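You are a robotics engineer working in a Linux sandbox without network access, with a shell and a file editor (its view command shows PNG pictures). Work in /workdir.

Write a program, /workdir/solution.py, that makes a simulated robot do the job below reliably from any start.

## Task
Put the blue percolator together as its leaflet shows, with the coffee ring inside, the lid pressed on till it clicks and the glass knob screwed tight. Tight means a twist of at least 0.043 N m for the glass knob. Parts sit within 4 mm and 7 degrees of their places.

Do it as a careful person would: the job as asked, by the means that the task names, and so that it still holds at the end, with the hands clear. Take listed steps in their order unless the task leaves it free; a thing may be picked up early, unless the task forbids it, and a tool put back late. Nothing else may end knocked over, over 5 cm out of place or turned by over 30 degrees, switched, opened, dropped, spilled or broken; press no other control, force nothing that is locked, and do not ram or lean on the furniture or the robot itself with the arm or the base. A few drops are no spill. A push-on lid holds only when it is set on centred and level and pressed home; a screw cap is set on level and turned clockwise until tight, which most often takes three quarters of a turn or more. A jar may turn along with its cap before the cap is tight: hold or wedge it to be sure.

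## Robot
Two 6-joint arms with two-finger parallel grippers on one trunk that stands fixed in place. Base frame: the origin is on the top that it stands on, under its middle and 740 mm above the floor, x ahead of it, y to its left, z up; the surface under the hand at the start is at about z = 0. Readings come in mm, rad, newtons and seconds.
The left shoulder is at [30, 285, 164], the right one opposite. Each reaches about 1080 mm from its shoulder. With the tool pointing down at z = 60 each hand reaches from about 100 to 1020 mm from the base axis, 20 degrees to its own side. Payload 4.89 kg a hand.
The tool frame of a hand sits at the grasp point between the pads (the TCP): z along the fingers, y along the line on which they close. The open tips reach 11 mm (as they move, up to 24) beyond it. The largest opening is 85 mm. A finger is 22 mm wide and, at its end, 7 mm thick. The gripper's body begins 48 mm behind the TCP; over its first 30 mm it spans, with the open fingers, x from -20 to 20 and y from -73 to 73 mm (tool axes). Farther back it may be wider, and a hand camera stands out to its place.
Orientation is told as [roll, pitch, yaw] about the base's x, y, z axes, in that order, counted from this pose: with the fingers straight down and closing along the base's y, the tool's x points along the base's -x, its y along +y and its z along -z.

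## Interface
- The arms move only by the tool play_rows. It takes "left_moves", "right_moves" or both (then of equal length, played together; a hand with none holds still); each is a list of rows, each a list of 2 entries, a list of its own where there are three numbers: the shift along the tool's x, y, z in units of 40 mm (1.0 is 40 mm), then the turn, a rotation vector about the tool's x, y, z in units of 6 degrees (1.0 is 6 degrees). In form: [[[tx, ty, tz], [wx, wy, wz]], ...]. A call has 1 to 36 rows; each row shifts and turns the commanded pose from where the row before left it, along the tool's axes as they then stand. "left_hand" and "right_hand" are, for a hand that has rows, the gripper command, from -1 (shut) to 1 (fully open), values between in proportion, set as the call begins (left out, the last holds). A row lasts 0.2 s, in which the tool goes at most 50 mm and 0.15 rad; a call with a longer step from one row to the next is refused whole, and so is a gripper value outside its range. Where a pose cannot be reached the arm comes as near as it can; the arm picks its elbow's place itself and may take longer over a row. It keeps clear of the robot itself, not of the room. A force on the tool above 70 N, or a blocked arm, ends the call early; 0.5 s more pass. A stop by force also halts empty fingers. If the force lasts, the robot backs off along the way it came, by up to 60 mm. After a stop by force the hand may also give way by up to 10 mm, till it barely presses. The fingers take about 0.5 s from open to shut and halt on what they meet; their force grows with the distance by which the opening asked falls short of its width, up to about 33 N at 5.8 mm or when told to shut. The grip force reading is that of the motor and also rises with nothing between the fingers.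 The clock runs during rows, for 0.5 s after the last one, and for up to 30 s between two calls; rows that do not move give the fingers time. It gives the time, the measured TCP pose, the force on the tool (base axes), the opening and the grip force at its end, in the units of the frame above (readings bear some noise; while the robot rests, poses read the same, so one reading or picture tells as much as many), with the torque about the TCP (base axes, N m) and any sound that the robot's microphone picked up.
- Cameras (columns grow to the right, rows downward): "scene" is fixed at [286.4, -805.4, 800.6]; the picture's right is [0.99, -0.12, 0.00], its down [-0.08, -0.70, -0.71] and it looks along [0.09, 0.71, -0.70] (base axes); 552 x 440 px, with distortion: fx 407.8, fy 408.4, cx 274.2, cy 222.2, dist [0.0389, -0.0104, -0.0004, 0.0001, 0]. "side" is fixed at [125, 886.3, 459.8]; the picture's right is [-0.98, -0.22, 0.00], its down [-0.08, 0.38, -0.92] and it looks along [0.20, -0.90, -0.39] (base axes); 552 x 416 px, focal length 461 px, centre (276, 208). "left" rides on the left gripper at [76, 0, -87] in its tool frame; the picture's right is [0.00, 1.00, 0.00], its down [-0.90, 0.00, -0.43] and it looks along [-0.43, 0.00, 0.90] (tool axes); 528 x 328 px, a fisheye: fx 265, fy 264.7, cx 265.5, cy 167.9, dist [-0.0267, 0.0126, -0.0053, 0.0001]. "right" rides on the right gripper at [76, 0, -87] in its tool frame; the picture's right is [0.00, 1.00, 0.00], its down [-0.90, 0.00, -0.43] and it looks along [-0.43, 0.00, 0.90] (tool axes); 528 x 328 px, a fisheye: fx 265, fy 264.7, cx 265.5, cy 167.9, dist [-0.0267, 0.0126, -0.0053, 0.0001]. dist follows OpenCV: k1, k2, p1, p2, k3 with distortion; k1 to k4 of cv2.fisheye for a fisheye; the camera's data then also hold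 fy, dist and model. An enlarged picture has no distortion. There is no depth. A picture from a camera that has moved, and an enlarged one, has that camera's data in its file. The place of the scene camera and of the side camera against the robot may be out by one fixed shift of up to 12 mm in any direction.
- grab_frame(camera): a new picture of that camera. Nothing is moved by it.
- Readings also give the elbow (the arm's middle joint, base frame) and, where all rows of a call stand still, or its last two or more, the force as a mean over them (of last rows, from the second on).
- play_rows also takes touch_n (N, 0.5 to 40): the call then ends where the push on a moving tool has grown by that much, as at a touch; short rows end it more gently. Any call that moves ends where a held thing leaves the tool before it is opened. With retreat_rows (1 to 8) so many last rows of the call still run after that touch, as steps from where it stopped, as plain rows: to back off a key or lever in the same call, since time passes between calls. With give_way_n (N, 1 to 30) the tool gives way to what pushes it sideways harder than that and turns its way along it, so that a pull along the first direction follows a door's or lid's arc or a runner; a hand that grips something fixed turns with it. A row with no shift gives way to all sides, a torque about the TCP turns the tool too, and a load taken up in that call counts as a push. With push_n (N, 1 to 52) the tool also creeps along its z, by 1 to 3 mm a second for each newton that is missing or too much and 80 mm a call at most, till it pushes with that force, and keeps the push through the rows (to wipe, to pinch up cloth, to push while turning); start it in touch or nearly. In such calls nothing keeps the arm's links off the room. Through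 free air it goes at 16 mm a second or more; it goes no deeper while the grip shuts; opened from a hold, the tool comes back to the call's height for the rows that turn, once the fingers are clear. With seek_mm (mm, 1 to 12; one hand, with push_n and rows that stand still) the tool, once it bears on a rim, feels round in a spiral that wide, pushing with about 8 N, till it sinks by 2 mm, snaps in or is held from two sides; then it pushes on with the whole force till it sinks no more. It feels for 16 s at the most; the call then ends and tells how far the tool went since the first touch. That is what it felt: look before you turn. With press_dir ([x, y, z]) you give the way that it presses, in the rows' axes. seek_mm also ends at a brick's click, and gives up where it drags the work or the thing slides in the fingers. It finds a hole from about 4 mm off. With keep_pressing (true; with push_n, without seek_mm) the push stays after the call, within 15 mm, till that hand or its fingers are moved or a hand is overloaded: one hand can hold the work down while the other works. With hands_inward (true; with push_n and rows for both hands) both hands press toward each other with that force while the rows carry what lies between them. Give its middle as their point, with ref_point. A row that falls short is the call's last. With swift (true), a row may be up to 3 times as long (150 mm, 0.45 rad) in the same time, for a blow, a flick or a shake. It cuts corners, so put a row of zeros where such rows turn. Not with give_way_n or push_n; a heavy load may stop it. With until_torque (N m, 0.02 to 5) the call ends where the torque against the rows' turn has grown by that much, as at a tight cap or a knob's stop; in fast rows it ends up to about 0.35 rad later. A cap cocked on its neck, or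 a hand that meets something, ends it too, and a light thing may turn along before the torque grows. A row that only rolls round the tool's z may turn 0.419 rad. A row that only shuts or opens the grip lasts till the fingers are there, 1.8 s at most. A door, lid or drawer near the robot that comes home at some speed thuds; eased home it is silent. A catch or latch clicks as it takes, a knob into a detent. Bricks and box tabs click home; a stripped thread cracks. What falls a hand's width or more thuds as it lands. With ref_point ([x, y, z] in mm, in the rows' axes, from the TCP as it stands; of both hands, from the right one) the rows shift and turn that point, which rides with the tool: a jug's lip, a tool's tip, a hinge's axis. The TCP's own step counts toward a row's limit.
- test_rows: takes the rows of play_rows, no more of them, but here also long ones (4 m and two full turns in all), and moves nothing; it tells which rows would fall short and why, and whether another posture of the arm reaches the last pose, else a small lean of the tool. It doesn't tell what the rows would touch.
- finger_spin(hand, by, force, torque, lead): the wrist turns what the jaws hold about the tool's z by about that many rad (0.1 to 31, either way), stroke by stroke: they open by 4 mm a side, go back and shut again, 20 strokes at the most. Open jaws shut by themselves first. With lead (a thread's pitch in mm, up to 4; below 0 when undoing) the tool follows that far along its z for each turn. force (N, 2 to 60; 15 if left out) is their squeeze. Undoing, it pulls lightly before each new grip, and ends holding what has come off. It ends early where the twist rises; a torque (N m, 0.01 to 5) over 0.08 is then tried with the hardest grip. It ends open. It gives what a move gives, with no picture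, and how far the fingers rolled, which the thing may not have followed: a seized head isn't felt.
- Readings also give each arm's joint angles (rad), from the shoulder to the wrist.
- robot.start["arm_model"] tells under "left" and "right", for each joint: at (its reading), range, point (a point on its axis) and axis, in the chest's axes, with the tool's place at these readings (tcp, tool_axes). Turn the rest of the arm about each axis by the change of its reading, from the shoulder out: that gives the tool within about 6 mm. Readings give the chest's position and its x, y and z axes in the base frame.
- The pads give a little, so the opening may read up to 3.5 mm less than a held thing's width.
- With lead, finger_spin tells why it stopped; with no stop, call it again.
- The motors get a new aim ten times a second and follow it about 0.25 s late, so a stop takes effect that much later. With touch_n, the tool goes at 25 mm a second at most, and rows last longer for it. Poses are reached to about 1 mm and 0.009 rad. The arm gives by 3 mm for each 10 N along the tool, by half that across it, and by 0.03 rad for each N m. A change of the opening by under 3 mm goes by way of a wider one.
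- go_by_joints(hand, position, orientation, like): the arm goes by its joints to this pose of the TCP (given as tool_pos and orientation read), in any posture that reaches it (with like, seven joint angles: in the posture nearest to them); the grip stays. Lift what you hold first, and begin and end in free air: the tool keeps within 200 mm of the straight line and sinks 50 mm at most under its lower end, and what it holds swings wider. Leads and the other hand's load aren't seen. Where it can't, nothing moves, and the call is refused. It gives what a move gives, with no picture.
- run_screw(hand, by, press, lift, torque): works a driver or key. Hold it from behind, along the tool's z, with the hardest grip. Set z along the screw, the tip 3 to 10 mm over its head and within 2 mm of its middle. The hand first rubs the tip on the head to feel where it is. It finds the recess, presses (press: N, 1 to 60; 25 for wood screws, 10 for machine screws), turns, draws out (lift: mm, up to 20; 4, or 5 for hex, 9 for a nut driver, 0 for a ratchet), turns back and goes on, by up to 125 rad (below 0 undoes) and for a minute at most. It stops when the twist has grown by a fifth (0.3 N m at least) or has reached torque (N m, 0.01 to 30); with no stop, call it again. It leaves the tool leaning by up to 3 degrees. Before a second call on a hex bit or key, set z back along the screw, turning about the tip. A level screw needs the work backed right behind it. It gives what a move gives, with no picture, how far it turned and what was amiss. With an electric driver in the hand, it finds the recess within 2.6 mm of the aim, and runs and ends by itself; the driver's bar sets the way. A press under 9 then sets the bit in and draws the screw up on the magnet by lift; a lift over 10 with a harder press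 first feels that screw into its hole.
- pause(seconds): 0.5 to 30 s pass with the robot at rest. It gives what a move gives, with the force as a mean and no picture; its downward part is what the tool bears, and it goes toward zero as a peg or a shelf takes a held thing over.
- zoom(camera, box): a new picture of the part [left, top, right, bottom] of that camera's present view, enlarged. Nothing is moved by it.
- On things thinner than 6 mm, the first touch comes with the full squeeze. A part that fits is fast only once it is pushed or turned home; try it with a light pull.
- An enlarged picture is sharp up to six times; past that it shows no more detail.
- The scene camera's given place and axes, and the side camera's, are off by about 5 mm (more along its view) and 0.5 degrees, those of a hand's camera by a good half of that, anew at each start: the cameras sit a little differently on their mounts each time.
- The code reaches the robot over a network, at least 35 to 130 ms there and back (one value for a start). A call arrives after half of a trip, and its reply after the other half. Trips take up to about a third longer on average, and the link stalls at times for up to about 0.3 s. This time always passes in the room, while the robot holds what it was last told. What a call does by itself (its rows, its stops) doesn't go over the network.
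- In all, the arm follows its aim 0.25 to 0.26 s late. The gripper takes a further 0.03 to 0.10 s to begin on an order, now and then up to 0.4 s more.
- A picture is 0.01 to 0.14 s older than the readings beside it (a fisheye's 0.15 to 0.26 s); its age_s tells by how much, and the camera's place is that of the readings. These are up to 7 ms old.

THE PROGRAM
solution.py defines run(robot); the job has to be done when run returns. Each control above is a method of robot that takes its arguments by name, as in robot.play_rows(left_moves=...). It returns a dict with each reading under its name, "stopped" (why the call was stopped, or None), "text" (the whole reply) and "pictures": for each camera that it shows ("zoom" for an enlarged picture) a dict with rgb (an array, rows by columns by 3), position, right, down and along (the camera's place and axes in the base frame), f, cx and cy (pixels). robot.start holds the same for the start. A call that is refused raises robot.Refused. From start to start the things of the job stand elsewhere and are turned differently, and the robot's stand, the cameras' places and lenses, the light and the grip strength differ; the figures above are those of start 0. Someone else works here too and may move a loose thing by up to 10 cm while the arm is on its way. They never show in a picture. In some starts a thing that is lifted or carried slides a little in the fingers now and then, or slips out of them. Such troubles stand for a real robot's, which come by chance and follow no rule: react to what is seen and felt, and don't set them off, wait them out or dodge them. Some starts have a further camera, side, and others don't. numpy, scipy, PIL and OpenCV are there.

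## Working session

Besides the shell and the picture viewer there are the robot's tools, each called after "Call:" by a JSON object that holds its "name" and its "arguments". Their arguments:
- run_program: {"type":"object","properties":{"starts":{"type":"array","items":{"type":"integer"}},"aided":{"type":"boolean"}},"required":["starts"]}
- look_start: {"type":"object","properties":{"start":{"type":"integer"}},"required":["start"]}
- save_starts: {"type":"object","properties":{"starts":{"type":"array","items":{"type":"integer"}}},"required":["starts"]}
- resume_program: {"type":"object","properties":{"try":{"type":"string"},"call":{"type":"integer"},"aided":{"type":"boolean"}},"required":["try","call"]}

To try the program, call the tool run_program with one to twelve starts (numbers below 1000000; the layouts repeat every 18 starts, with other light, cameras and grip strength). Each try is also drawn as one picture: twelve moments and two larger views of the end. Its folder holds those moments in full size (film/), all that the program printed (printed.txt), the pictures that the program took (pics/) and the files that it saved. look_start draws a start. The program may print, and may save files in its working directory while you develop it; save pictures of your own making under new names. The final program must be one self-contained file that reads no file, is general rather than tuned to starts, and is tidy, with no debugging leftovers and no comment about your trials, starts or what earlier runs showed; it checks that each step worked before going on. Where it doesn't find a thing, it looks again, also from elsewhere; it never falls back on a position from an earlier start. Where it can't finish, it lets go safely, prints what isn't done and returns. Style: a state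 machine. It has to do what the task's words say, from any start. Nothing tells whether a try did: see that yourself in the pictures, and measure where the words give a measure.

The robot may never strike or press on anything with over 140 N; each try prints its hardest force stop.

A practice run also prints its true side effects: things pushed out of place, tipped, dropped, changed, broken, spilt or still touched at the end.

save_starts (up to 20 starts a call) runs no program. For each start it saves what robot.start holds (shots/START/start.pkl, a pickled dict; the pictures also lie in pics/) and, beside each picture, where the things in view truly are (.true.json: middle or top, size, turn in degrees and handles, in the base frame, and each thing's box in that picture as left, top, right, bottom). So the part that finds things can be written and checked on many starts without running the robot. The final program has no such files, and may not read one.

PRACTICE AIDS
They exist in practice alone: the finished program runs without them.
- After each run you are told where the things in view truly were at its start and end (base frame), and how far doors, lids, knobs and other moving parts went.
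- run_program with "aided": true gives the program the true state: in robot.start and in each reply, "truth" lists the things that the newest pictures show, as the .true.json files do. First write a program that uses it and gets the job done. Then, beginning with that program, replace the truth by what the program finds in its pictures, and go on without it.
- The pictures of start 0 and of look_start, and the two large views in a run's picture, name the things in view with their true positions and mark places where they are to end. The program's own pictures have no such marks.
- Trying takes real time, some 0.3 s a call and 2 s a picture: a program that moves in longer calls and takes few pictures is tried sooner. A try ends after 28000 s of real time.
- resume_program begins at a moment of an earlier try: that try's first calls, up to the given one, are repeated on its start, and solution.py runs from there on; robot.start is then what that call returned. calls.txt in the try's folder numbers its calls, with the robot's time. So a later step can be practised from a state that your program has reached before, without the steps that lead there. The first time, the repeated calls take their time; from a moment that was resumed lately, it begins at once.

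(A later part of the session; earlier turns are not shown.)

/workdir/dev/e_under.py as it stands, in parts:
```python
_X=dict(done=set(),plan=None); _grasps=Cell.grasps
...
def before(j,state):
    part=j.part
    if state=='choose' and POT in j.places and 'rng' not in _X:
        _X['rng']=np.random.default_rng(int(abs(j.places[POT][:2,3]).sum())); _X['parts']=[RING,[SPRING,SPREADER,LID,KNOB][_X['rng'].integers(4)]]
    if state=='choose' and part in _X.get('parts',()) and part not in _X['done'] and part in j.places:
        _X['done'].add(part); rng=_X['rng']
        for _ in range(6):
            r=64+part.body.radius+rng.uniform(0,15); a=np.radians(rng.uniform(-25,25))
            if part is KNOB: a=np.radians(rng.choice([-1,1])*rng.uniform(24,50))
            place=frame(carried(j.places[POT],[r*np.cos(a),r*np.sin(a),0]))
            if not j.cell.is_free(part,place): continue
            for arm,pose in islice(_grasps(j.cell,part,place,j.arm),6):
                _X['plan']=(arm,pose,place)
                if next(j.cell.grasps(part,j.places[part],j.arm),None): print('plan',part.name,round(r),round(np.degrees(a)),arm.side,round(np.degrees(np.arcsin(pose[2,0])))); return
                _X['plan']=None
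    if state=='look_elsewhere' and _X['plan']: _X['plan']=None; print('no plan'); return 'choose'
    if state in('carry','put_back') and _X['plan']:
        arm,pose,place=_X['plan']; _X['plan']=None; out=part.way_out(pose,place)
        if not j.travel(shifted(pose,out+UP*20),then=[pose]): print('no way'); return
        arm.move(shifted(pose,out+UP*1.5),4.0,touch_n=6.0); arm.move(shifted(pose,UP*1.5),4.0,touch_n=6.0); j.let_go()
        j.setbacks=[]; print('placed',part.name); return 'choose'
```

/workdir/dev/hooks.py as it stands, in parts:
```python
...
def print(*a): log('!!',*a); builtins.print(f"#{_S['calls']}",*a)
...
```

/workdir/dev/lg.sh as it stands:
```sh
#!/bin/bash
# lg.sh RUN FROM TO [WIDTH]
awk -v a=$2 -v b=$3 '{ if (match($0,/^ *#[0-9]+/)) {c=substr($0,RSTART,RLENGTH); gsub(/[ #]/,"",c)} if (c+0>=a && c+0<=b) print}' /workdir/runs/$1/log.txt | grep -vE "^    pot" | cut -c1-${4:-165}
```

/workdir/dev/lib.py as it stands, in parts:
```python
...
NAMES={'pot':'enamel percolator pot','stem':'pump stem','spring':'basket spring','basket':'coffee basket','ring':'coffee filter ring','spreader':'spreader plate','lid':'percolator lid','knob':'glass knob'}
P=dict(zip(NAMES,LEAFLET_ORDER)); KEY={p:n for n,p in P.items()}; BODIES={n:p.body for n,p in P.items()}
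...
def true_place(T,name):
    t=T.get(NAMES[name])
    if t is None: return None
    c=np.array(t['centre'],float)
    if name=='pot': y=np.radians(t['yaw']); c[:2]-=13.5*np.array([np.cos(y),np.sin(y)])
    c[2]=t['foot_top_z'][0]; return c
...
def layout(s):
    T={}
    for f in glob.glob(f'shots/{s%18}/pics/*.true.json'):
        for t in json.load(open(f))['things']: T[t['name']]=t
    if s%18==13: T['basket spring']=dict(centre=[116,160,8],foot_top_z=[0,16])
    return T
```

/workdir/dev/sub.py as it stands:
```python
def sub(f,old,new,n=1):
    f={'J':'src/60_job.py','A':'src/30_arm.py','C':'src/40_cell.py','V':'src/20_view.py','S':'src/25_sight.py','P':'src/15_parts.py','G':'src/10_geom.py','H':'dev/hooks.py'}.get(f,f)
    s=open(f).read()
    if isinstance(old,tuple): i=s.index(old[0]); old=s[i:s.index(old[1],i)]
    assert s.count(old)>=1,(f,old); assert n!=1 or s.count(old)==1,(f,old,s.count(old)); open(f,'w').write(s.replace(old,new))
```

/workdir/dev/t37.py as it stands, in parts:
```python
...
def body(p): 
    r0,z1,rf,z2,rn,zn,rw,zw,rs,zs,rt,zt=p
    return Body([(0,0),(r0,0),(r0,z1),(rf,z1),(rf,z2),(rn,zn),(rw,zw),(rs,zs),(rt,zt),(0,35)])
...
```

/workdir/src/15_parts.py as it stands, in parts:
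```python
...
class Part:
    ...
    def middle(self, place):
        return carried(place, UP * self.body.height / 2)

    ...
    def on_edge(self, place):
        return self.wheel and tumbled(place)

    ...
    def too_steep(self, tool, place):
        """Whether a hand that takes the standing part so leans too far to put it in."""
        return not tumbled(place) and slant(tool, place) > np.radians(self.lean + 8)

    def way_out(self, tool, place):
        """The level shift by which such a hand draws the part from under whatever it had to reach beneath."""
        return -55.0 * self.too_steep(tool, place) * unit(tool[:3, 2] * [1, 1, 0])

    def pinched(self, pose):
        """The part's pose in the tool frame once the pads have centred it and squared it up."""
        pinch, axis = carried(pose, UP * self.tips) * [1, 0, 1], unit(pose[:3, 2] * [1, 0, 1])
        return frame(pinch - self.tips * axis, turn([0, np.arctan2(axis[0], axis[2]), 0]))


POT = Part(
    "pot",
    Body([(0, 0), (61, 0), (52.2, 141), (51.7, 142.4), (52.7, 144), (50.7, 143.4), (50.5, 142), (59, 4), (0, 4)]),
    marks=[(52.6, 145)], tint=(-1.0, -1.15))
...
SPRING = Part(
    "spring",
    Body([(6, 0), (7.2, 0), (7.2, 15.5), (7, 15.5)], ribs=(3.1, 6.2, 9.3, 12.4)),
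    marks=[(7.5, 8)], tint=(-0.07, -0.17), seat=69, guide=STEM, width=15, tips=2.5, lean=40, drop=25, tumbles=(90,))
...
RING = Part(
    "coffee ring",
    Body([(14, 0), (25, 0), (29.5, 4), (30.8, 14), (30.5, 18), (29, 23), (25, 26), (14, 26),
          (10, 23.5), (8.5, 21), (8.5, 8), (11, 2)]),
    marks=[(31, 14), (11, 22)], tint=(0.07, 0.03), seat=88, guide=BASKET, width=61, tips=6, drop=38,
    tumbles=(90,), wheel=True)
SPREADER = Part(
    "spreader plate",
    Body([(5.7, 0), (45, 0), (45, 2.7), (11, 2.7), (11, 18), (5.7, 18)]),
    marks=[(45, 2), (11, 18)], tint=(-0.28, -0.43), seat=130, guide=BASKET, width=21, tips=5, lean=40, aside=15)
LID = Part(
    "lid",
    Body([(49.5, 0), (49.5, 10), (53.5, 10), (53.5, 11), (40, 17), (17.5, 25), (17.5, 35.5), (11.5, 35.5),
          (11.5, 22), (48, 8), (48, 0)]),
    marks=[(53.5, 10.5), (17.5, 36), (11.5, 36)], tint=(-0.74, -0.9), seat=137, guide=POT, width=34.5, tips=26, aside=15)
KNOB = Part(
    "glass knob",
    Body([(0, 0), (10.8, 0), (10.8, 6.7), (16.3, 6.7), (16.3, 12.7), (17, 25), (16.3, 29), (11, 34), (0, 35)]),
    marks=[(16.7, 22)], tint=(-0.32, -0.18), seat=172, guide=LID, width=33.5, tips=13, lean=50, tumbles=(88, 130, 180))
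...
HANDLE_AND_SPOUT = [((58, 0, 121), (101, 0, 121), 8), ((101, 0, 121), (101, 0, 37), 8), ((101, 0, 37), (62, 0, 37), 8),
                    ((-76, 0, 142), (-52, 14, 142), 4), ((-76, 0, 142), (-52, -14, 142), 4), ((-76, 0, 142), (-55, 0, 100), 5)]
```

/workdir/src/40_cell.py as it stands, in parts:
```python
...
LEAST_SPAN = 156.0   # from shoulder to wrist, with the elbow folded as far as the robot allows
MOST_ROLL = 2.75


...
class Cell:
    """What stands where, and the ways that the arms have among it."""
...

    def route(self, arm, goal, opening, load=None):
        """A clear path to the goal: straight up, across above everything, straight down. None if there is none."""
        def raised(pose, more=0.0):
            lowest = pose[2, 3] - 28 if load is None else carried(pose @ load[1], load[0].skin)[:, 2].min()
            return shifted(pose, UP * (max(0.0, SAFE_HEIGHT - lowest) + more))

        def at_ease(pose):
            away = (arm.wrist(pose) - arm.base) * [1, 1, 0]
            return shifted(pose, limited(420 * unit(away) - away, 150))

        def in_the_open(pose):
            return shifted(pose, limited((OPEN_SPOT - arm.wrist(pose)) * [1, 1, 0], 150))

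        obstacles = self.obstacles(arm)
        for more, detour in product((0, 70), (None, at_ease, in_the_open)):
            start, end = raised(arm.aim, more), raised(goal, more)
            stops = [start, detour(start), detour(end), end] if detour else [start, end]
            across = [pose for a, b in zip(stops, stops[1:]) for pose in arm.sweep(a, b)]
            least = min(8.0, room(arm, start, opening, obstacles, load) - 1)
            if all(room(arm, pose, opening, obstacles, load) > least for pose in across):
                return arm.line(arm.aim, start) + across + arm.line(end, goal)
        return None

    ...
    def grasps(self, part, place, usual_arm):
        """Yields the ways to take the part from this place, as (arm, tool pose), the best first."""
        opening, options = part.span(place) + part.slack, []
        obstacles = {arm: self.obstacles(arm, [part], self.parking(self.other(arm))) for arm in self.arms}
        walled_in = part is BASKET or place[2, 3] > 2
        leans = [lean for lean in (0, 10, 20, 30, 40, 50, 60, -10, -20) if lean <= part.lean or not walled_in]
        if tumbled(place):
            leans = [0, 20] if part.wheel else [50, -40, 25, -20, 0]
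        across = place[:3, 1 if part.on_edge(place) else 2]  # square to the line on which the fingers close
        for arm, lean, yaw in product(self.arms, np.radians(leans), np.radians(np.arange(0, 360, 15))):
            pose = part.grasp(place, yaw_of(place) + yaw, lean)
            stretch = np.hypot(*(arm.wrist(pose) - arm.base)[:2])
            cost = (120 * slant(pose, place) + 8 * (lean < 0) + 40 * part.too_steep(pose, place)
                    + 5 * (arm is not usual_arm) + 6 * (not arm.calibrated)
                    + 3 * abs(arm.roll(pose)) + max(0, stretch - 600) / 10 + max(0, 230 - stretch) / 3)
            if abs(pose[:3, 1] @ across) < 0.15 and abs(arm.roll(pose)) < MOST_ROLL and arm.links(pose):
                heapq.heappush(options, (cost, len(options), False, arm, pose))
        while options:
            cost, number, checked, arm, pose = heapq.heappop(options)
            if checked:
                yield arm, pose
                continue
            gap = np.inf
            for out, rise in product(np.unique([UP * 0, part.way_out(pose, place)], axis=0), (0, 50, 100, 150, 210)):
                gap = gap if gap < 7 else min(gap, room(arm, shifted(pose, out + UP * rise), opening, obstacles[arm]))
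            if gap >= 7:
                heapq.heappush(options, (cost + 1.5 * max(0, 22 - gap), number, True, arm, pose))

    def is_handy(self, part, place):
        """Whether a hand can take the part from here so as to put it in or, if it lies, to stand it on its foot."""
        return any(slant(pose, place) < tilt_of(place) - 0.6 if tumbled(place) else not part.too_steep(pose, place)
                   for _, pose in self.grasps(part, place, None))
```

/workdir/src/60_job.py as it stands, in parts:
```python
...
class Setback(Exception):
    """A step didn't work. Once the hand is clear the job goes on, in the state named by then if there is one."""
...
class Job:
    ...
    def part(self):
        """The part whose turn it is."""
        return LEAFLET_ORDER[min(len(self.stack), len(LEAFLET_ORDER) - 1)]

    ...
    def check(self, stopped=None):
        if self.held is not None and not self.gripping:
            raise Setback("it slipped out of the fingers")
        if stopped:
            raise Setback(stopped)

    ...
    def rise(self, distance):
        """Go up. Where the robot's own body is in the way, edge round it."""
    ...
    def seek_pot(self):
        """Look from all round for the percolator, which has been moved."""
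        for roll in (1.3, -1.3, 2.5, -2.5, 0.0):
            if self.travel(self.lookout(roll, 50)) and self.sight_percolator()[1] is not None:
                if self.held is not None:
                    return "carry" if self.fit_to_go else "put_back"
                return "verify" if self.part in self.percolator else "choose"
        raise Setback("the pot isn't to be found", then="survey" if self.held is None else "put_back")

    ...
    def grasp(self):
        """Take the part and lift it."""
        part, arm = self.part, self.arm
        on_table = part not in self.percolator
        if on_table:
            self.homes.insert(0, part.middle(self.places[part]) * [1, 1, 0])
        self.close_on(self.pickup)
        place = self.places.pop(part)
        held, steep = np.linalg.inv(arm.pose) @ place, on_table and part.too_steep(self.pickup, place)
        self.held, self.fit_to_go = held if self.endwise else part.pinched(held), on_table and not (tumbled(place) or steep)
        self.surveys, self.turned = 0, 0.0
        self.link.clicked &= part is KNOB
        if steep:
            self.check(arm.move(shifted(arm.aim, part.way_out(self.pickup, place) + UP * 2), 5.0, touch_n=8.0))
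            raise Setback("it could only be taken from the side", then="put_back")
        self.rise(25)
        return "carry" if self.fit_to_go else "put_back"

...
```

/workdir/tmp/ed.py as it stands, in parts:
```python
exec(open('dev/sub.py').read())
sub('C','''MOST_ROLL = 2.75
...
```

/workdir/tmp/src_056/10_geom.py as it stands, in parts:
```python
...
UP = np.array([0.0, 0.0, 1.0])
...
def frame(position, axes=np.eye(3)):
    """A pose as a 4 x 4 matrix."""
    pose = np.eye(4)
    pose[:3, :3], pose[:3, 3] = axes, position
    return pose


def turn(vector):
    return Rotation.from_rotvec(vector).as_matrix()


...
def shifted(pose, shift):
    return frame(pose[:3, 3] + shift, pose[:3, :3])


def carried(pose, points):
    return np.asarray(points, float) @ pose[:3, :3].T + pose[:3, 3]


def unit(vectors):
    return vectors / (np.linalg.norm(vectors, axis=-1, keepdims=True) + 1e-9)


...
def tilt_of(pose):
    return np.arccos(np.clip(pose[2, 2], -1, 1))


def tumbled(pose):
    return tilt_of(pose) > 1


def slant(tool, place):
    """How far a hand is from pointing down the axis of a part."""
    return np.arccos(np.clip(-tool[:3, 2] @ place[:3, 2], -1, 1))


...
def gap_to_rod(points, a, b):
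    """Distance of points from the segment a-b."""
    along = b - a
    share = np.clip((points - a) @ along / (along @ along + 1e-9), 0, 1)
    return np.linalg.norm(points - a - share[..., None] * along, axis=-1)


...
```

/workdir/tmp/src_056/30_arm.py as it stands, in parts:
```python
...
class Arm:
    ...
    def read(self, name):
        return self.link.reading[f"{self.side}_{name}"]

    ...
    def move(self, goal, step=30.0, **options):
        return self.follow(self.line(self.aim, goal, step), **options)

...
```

```bash
cd /workdir; dev/lg.sh 058_start125 245 350 190; echo ------; dev/lg.sh 058_start130 242 325 190
```

```text
#245 t=434 choose spreader plate
#245 t=434 survey spreader plate
    spreader plate [326. 120.] [[326.0, 120.0], [338.0, 122.0], [159.0, -265.0]] true [329. 122.   0.] tilt 0 
    lid [ 322. -246.] 1 true [ 326. -240.    0.] tilt 0 
    glass knob [156. -60.] 1 true [157. -58.   0.] tilt 0 
#267 t=463 choose spreader plate
    left lean 30 roll 0.4
#271 t=478 find spreader plate
   #272 fit spreader plate q=0.69 moved=[2.3, 2.7, 0.0] tilt=0.0 err=[-0.7, 0.7, 0.0] true tilt 0
#272 t=478 approach spreader plate
   #274 p=[336.3, 123.2, 59.2] F=[0.2, 0.0, 0.2] Tz=-0.03 w=44.9 None 
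   #275 fit spreader plate q=0.65 moved=[0.3, 0.1, 0.0] tilt=0.0 err=[-0.3, 0.7, 0.0] true tilt 0
#276 t=488 grasp spreader plate
   #277 p=[336.9, 123.4, 31.6] F=[-0.4, 0.6, 0.6] Tz=-0.01 w=44.9 None 
#285 t=498 carry spreader plate
   OFF pot [278.3  15.5] 87.0 p stem[0.7, -0.5] basket[1.7, -0.5] e ring[0.7, -0.5]
   #288 fit pot q=0.72 moved=[-2.5, 0.6, 0.0] tilt=0.0 err=[-0.8, 0.3, 0.0] true tilt 0
   #288 fit basket q=0.82 moved=[0.6, -0.3, 0.0] tilt=0.0 err=[-1.0, 0.8, 0.0] true tilt 0
#288 t=502 align spreader plate
   #290 fit spreader plate in hand q=0.53 moved=[-0.7, 0.9, 0.4] tilt=4.2 err=[-1.9, 1.2, 18.3] true tilt 18
   #291 fit pot q=0.89 moved=[0.9, 0.0, 0.0] tilt=0.0 err=[0.1, 0.3, 0.0] true tilt 0
#293 t=507 insert spreader plate
   #294 p=[289.4, 12.5, 195.9] F=[1.2, -0.7, 1.2] Tz=0.0 w=20.5 row 3 (left hand): TOUCH 
!! spreader plate, insert: it stopped 35 mm from its seat
#294 t=508 recover spreader plate
#295 t=510 carry spreader plate
   OFF pot [278.3  15.5] 87.0 p stem[0.7, -0.5] basket[1.7, -0.5] e ring[0.7, -0.5]
   #298 fit pot q=0.73 moved=[0.2, 0.4, 0.0] tilt=0.0 err=[-0.5, 0.7, 0.0] true tilt 0
   #298 fit basket q=0.81 moved=[0.0, 0.0, 0.0] tilt=0.0 err=[-0.7, 1.2, 0.0] true tilt 0
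#298 t=513 align spreader plate
   #300 fit spreader plate in hand q=0.50 moved=[-0.4, 0.3, -0.4] tilt=0.2 err=[-3.1, 1.5, 14.5] true tilt 14
   #301 fit pot q=0.88 moved=[0.5, -0.1, 0.0] tilt=0.0 err=[-0.0, 0.6, 0.0] true tilt 0
#303 t=518 insert spreader plate
   #304 p=[290.2, 12.4, 195.9] F=[0.7, 0.3, 1.0] Tz=-0.02 w=20.5 row 3 (left hand): TOUCH 
!! spreader plate, insert: it stopped 35 mm from its seat
#304 t=519 recover spreader plate
#305 t=520 put_back spreader plate
   #308 p=[339.2, 124.8, 30.1] F=[0.6, 0.2, -0.1] Tz=-0.02 w=20.5 row 7 (left hand): TOUCH 
#310 t=534 choose spreader plate
    left lean 30 roll 0.8
#312 t=539 find spreader plate
   #313 fit spreader plate q=0.78 moved=[1.6, 0.6, 0.0] tilt=0.0 err=[-0.7, 0.4, 0.0] true tilt 0
#313 t=539 approach spreader plate
   #315 p=[338.6, 128.0, 60.0] F=[0.8, -0.4, 0.1] Tz=0.02 w=44.7 None 
   #316 fit spreader plate q=0.70 moved=[0.0, 0.1, 0.0] tilt=0.0 err=[-0.7, 0.4, 0.0] true tilt 0
#318 t=551 grasp spreader plate
   #319 p=[336.6, 127.4, 31.2] F=[-0.2, -0.1, -0.8] Tz=0.01 w=44.7 None 
#322 t=557 carry spreader plate
   OFF pot [278.3  15.5] 87.0 p stem[0.7, -0.5] basket[0.7, -0.5] e ring[0.7, -0.5]
   #325 fit pot q=0.71 moved=[0.0, -0.9, 0.0] tilt=0.0 err=[-0.5, -0.2, 0.0] true tilt 0
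   #325 fit basket q=0.82 moved=[0.0, 0.5, 0.0] tilt=0.0 err=[0.3, 0.8, 0.0] true tilt 0
#325 t=560 align spreader plate
   #327 fit spreader plate in hand q=0.48 moved=[-0.9, 0.8, -3.3] tilt=3.7 err=[-1.4, 0.5, 11.1] true tilt 14
   #328 fit pot q=0.89 moved=[0.5, 0.2, 0.0] tilt=0.0 err=[-0.0, 0.1, 0.0] true tilt 0
#329 t=565 insert spreader plate
   #330 p=[289.9, 16.9, 195.0] F=[-0.3, 0.6, 0.3] Tz=-0.01 w=20.3 row 4 (left hand): TOUCH 
!! spreader plate, insert: it stopped 31 mm from its seat
#330 t=566 recover spreader plate
#331 t=568 carry spreader plate
   OFF pot [278.3  15.5] 87.0 p stem[0.7, -0.5] basket[1.7, -0.5] e ring[0.7, -0.5]
   #334 fit pot q=0.69 moved=[-0.2, -0.1, 0.0] tilt=0.0 err=[-0.8, -0.3, 0.0] true tilt 0
   #334 fit basket q=0.82 moved=[0.1, -0.1, 0.0] tilt=0.0 err=[-0.9, 0.6, 0.0] true tilt 0
#334 t=570 align spreader plate
   #336 fit spreader plate in hand q=0.64 moved=[2.2, 0.6, 2.8] tilt=9.2 err=[0.2, 1.5, 10.2] true tilt 10
   #337 fit pot q=0.87 moved=[0.4, 0.5, 0.0] tilt=0.0 err=[-0.4, 0.2, 0.0] true tilt 0
#344 t=580 insert spreader plate
   #345 p=[291.4, 17.7, 173.1] F=[-0.5, -0.3, -0.4] Tz=0.04 w=20.3 None 
   #347 p=[290.0, 17.4, 159.5] F=[1.6, -0.8, 0.2] Tz=0.01 w=20.3 row 11 (left hand): TOUCH 
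#349 t=589 verify spreader plate
   OFF pot [278.3  15.5] 87.0 p stem[0.7, -0.5] basket[0.7, -0.5] e ring[0.7, -1.5]  plate[0.7, -0.5]
------
#242 t=424 choose spreader plate
#242 t=424 survey spreader plate
    spreader plate [274. -46.] [[274.0, -46.0], [288.0, -44.0], [200.0, -273.0]] true [277. -45.   0.] tilt 0 
    lid [ 334. -300.] 1 true [ 336. -298.    0.] tilt 0 
    glass knob [ 332. -108.] 1 true [ 333. -107.    0.] tilt 0 
#264 t=452 choose spreader plate
    right lean 20 roll -0.4
#268 t=466 find spreader plate
   #269 fit spreader plate q=0.79 moved=[2.5, 1.8, 0.0] tilt=0.0 err=[-0.5, 0.8, 0.0] true tilt 0
#269 t=466 approach spreader plate
   #271 p=[279.6, -43.6, 59.0] F=[0.2, 0.1, -0.3] Tz=0.01 w=45.3 None 
   #272 fit spreader plate q=0.73 moved=[0.2, 0.0, 0.0] tilt=0.0 err=[-0.3, 0.8, 0.0] true tilt 0
#276 t=479 grasp spreader plate
   #277 p=[281.2, -42.6, 31.4] F=[0.3, 0.0, -0.5] Tz=-0.02 w=45.3 None 
#286 t=490 carry spreader plate
   OFF pot [154.9 -63.7] -14.0 p stem[0.1, -0.3] spring[1.1, -0.3] basket[0.1, -0.3] e ring[-1.9, 0.7]
   #289 fit pot q=0.67 moved=[-1.2, -1.6, 0.0] tilt=0.0 err=[-0.5, 0.4, 0.0] true tilt 0
   #289 fit basket q=0.77 moved=[0.5, 0.6, 0.0] tilt=0.0 err=[-0.1, 0.7, 0.0] true tilt 0
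#289 t=494 align spreader plate
   #291 fit spreader plate in hand q=0.20 NO moved=[0.5, 0.7, 0.3] tilt=3.7 err=[-2.5, -1.5, 3.7] true tilt 3
!! spreader plate, align: it sits askew in the fingers
#291 t=496 recover spreader plate
#292 t=498 put_back spreader plate
   #295 p=[282.7, -41.5, 32.2] F=[-0.1, -0.1, -0.7] Tz=0.0 w=20.2 row 7 (right hand): TOUCH 
#297 t=512 choose spreader plate
    right lean 20 roll -0.4
#299 t=517 find spreader plate
   #300 fit spreader plate q=0.79 moved=[4.9, 3.2, 0.0] tilt=0.0 err=[-0.3, 0.0, 0.0] true tilt 0
#300 t=517 approach spreader plate
   #302 p=[285.2, -38.0, 60.6] F=[0.0, -0.2, -0.7] Tz=-0.01 w=44.7 None 
   #303 fit spreader plate q=0.71 moved=[0.4, -0.1, 0.0] tilt=0.0 err=[0.0, -0.1, 0.0] true tilt 0
#305 t=528 grasp spreader plate
   #306 p=[286.8, -39.5, 32.4] F=[0.7, -0.5, 0.2] Tz=-0.01 w=44.7 None 
#311 t=536 carry spreader plate
   OFF pot [154.9 -63.7] -14.0 p stem[0.1, -0.3] spring[1.1, -0.3] basket[0.1, -0.3] e ring[-1.9, 0.7]
   #314 fit pot q=0.67 moved=[-0.1, 0.1, 0.0] tilt=0.0 err=[-0.7, 0.5, 0.0] true tilt 0
   #314 fit basket q=0.77 moved=[-0.1, 0.0, 0.0] tilt=0.0 err=[-0.3, 0.9, 0.0] true tilt 0
#314 t=539 align spreader plate
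   #316 fit spreader plate in hand q=0.71 moved=[-0.4, 0.3, -1.5] tilt=0.1 err=[0.4, -0.0, 0.3] true tilt 1
   #317 fit pot q=0.85 moved=[0.6, 0.1, 0.0] tilt=0.0 err=[-0.0, 0.7, 0.0] true tilt 0
#319 t=544 insert spreader plate
   #320 p=[159.0, -60.6, 177.0] F=[0.1, 0.6, 0.0] Tz=-0.03 w=21.9 None 
   #322 p=[159.1, -60.6, 162.8] F=[-0.1, -0.8, 1.1] Tz=0.0 w=21.9 row 12 (right hand): TOUCH 
#324 t=554 verify spreader plate
   OFF pot [154.9 -63.7] -14.0 p stem[0.1, -0.3] spring[0.1, -0.3] basket[-0.9, -0.3] e ring[-1.9, 0.7]  plate[-0.9, 0.7]
```

```bash
cd /workdir && dev/lg.sh 058_start134 90 216 170 | grep -v -E "^    (basket|coffee|spreader|lid|glass)" | head -70
```

```text
   #91 p=[426.0, 289.7, 27.2] F=[0.5, 0.1, -0.3] Tz=0.0 w=14.5 None 
!! spring, grasp: it could only be taken from the side
#91 t=156 recover spring
#92 t=160 put_back spring
   #95 p=[284.2, -111.3, 26.1] F=[-1.1, 0.1, -0.5] Tz=-0.02 w=14.5 None 
   #96 p=[270.1, -57.6, 26.4] F=[-0.2, 1.4, 0.5] Tz=0.01 w=14.5 None 
!! placed spring
#98 t=178 choose spring
#98 t=178 survey spring
   test_rows: right hand would fall short: row 8 (row 8: the arm would meet the other arm; short by 59.0 mm and 0.0 rad; no clear post
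    spring [264. -32.] [[300.0, -362.0], [304.0, -376.0], [198.0, -336.0], [-20.0, -468.0], [-20.0, -452.0], [425.0, 220.0]] true [266. -44.   0.] tilt 0 
#119 t=203 choose spring
#119 t=203 look_elsewhere spring
#119 t=203 choose spring
#121 t=218 calibrate spring
   #124 fit pot q=0.70 moved=[-0.9, -0.8, 2.7] tilt=0.0 err=[-0.2, 0.2, 2.7] true tilt 0
   #127 fit pot q=0.75 moved=[-0.2, 1.5, 2.7] tilt=0.0 err=[-0.4, 1.7, 2.7] true tilt 0
   #130 fit pot q=0.64 moved=[-0.9, 0.2, 3.0] tilt=0.0 err=[-1.3, 1.9, 3.0] true tilt 0
   #133 fit pot q=0.70 moved=[-1.3, 0.1, 3.2] tilt=0.0 err=[-2.7, 2.0, 3.2] true tilt 0
   #136 fit pot q=0.69 moved=[0.2, -1.5, 3.3] tilt=0.0 err=[-2.4, 0.5, 3.3] true tilt 0
   #139 fit pot q=0.73 moved=[0.2, -0.2, 2.4] tilt=0.0 err=[-2.2, 0.2, 2.4] true tilt 0
   correction [-0.55 -0.99  2.85] [ 0.19 -0.12  0.16] misfit 0.131
   #140 fit pot q=0.71 moved=[0.6, 1.0, 0.0] tilt=0.0 err=[-1.5, 1.2, 0.0] true tilt 0
#140 t=240 choose spring
    right lean 10 roll -0.6
#143 t=249 find spring
   #144 any spring {0: 0, 90: 0.01} -> None true [266.0, -44.0, 8.0] 0 39.0
#144 t=249 look_elsewhere spring
#144 t=249 choose spring
    right lean 30 roll 0.5
#146 t=255 find spring
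   #147 any spring {0: 0, 90: 0.01} -> None true [266.0, -44.0, 8.0] 0 39.0
#147 t=255 look_elsewhere spring
#147 t=255 choose spring
#147 t=255 look_elsewhere spring
#147 t=255 choose spring
    left lean 0 roll 1.0
#151 t=269 find spring
   #152 any spring {0: 0.01, 90: 0.01} -> None true [266.0, -44.0, 8.0] 0 39.0
#152 t=269 look_elsewhere spring
#152 t=269 survey spring
    spring [262. -48.] [[264.0, 298.0], [96.0, 394.0], [425.0, 220.0]] true [266. -44.   0.] tilt 0 
#178 t=305 choose spring
#178 t=305 look_elsewhere spring
#178 t=305 choose spring
    left lean 0 roll 1.0
#182 t=327 find spring
   #183 any spring {0: 0.01, 90: 0.01} -> None true [266.0, -44.0, 8.0] 0 39.0
#183 t=327 look_elsewhere spring
#183 t=327 survey spring
    spring [264. -46.] [[6.0, 390.0], [98.0, 398.0], [264.0, 300.0], [425.0, 220.0]] true [266. -44.   0.] tilt 0 
#203 t=356 choose spring
    right lean 50 roll -1.5
#205 t=369 find spring
   #206 any spring {0: 0.33, 90: 0.31} -> ([265.7, -42.9, 7.2], 90, 172) true [266.0, -44.0, 8.0] 0 39.0
!! spring, find: it has tumbled
#206 t=369 recover spring
#208 t=374 choose spring
#208 t=374 look_elsewhere spring
#208 t=374 choose spring
    left lean 0 roll -1.1
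#212 t=386 find spring
   #213 any spring {0: 0.01, 90: 0.01} -> None true [266.0, -44.0, 8.0] 0 39.0
#213 t=386 look_elsewhere spring
#213 t=386 survey spring
    spring None [] true [266. -44.   0.] tilt 0 
#213 t=386 give_up spring
!! Not done: spring, basket, coffee ring, spreader plate, lid, glass knob. The spring: it isn't to be found where a hand can take it.
#213 t=386 finish spring
```

```bash
cd /workdir && python - <<'E'
exec(open('dev/sub.py').read())
sub('P',('    def way_out(self, tool, place):','    def pinched(self, pose):'),'')
sub('C','''    def route(self, arm, goal, opening, load=None):''','''    def way_out(self, part, place):
        """The level shift that draws a loose part from under the pot's handle or spout; zero if neither is over it."""
        pot = self.places[POT]
        outward = (part.middle(place) - pot[:3, 3]) * [1, 1, 0]
        plan = carried(np.linalg.inv(pot) @ place, part.body.skin)[:, :2]
        covered = any(gap_to_rod(plan, *np.array([a, b])[:, :2]).min() < radius + 5 for a, b, radius in HANDLE_AND_SPOUT)
        return DRAW_OUT * unit(outward) * (covered and np.linalg.norm(outward) > POT.body.radius)

    def route(self, arm, goal, opening, load=None):''')
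sub('C','''MOST_ROLL = 2.75
''','''DRAW_OUT = 55.0      # a little more than the pot's handle overhangs the table
MOST_ROLL = 2.75
''')
sub('C','''        across = place[:3, 1 if part.on_edge(place) else 2]  # square to the line on which the fingers close
''','''        across = place[:3, 1 if part.on_edge(place) else 2]  # square to the line on which the fingers close
        in_and_out = np.unique([np.zeros(3), self.way_out(part, place)], axis=0)
''')
sub('C','product(np.unique([UP * 0, part.way_out(pose, place)], axis=0), (0, 50, 100, 150, 210))','product(in_and_out, (0, 50, 100, 150, 210))')
sub('C','''        return any(slant(pose, place) < tilt_of(place) - 0.6 if tumbled(place) else not part.too_steep(pose, place)
''','''        if self.way_out(part, place).any():
            return False
        return any(slant(pose, place) < tilt_of(place) - 0.6 if tumbled(place) else not part.too_steep(pose, place)
''')
sub('J',('''        if steep:
            self.check(arm.move(''','''        return "carry" if self.fit_to_go else "put_back"

    def carry(self)'''),'''        outward = self.cell.way_out(part, place)
        if outward.any():
            self.check(arm.move(shifted(arm.aim, outward + UP * 2), 5.0, touch_n=8.0))
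        self.rise(25)
        if steep:
            raise Setback("it could only be taken from the side", then="put_back")
''')
E
grep -n -A22 "def grasp(self):" src/60_job.py; grep -n "places.pop" src/60_job.py
python - <<'E'
exec(open('/workdir/dev/sub.py').read())
import os; os.chdir('/workdir')
sub('dev/e_under.py',"out=part.way_out(pose,place)","out=j.cell.way_out(part,place)")
sub('dev/e_under.py',"[RING,[SPRING,SPREADER,LID,KNOB][_X['rng'].integers(4)]]","[RING,SPREADER,LID]")
sub('dev/e_under.py',"rng.uniform(-25,25))","rng.uniform(-22,22)+180*(_>=4))")
E
cat > dev/t77.py <<'E'
exec(open('dev/lib.py').read())
for s in range(18):
    T=layout(s); c=Cell([]); t=T[NAMES['pot']]
    c.places[POT]=frame(true_place(T,'pot'),turn(UP*np.radians(t['yaw'])))
    print(s,[n for n in NAMES if n!='pot' and true_place(T,n) is not None and c.way_out(P[n],frame(true_place(T,n))).any()],end='; ')
E
python dev/t77.py; dev/build.sh dev dev/e_under.py
```

```text
493:    def grasp(self):
494-        """Take the part and lift it."""
495-        part, arm = self.part, self.arm
496-        on_table = part not in self.percolator
497-        if on_table:
498-            self.homes.insert(0, part.middle(self.places[part]) * [1, 1, 0])
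499-        self.close_on(self.pickup)
500-        place = self.places.pop(part)
501-        held, steep = np.linalg.inv(arm.pose) @ place, on_table and part.too_steep(self.pickup, place)
502-        self.held, self.fit_to_go = held if self.endwise else part.pinched(held), on_table and not (tumbled(place) or steep)
503-        self.surveys, self.turned = 0, 0.0
504-        self.link.clicked &= part is KNOB
505-        outward = self.cell.way_out(part, place)
506-        if outward.any():
507-            self.check(arm.move(shifted(arm.aim, outward + UP * 2), 5.0, touch_n=8.0))
508-        self.rise(25)
509-        if steep:
510-            raise Setback("it could only be taken from the side", then="put_back")
511-        return "carry" if self.fit_to_go else "put_back"
512-
513-    def carry(self):
514-        """Carry the part to where the camera sees the percolator past it, and measure where the part is to go."""
515-        part, arm = self.part, self.arm
382:            self.places.pop(part, None)
472:        tried = self.places.pop(part)
500:        place = self.places.pop(part)
575:            self.places.pop(part, None)
601:            self.held = LID.pinched(np.linalg.inv(arm.pose) @ self.places.pop(LID))
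0 []; 1 []; 2 []; 3 []; 4 []; 5 []; 6 []; 7 []; 8 []; 9 []; 10 []; 11 []; 12 []; 13 []; 14 []; 15 []; 16 []; 17 []; 
```

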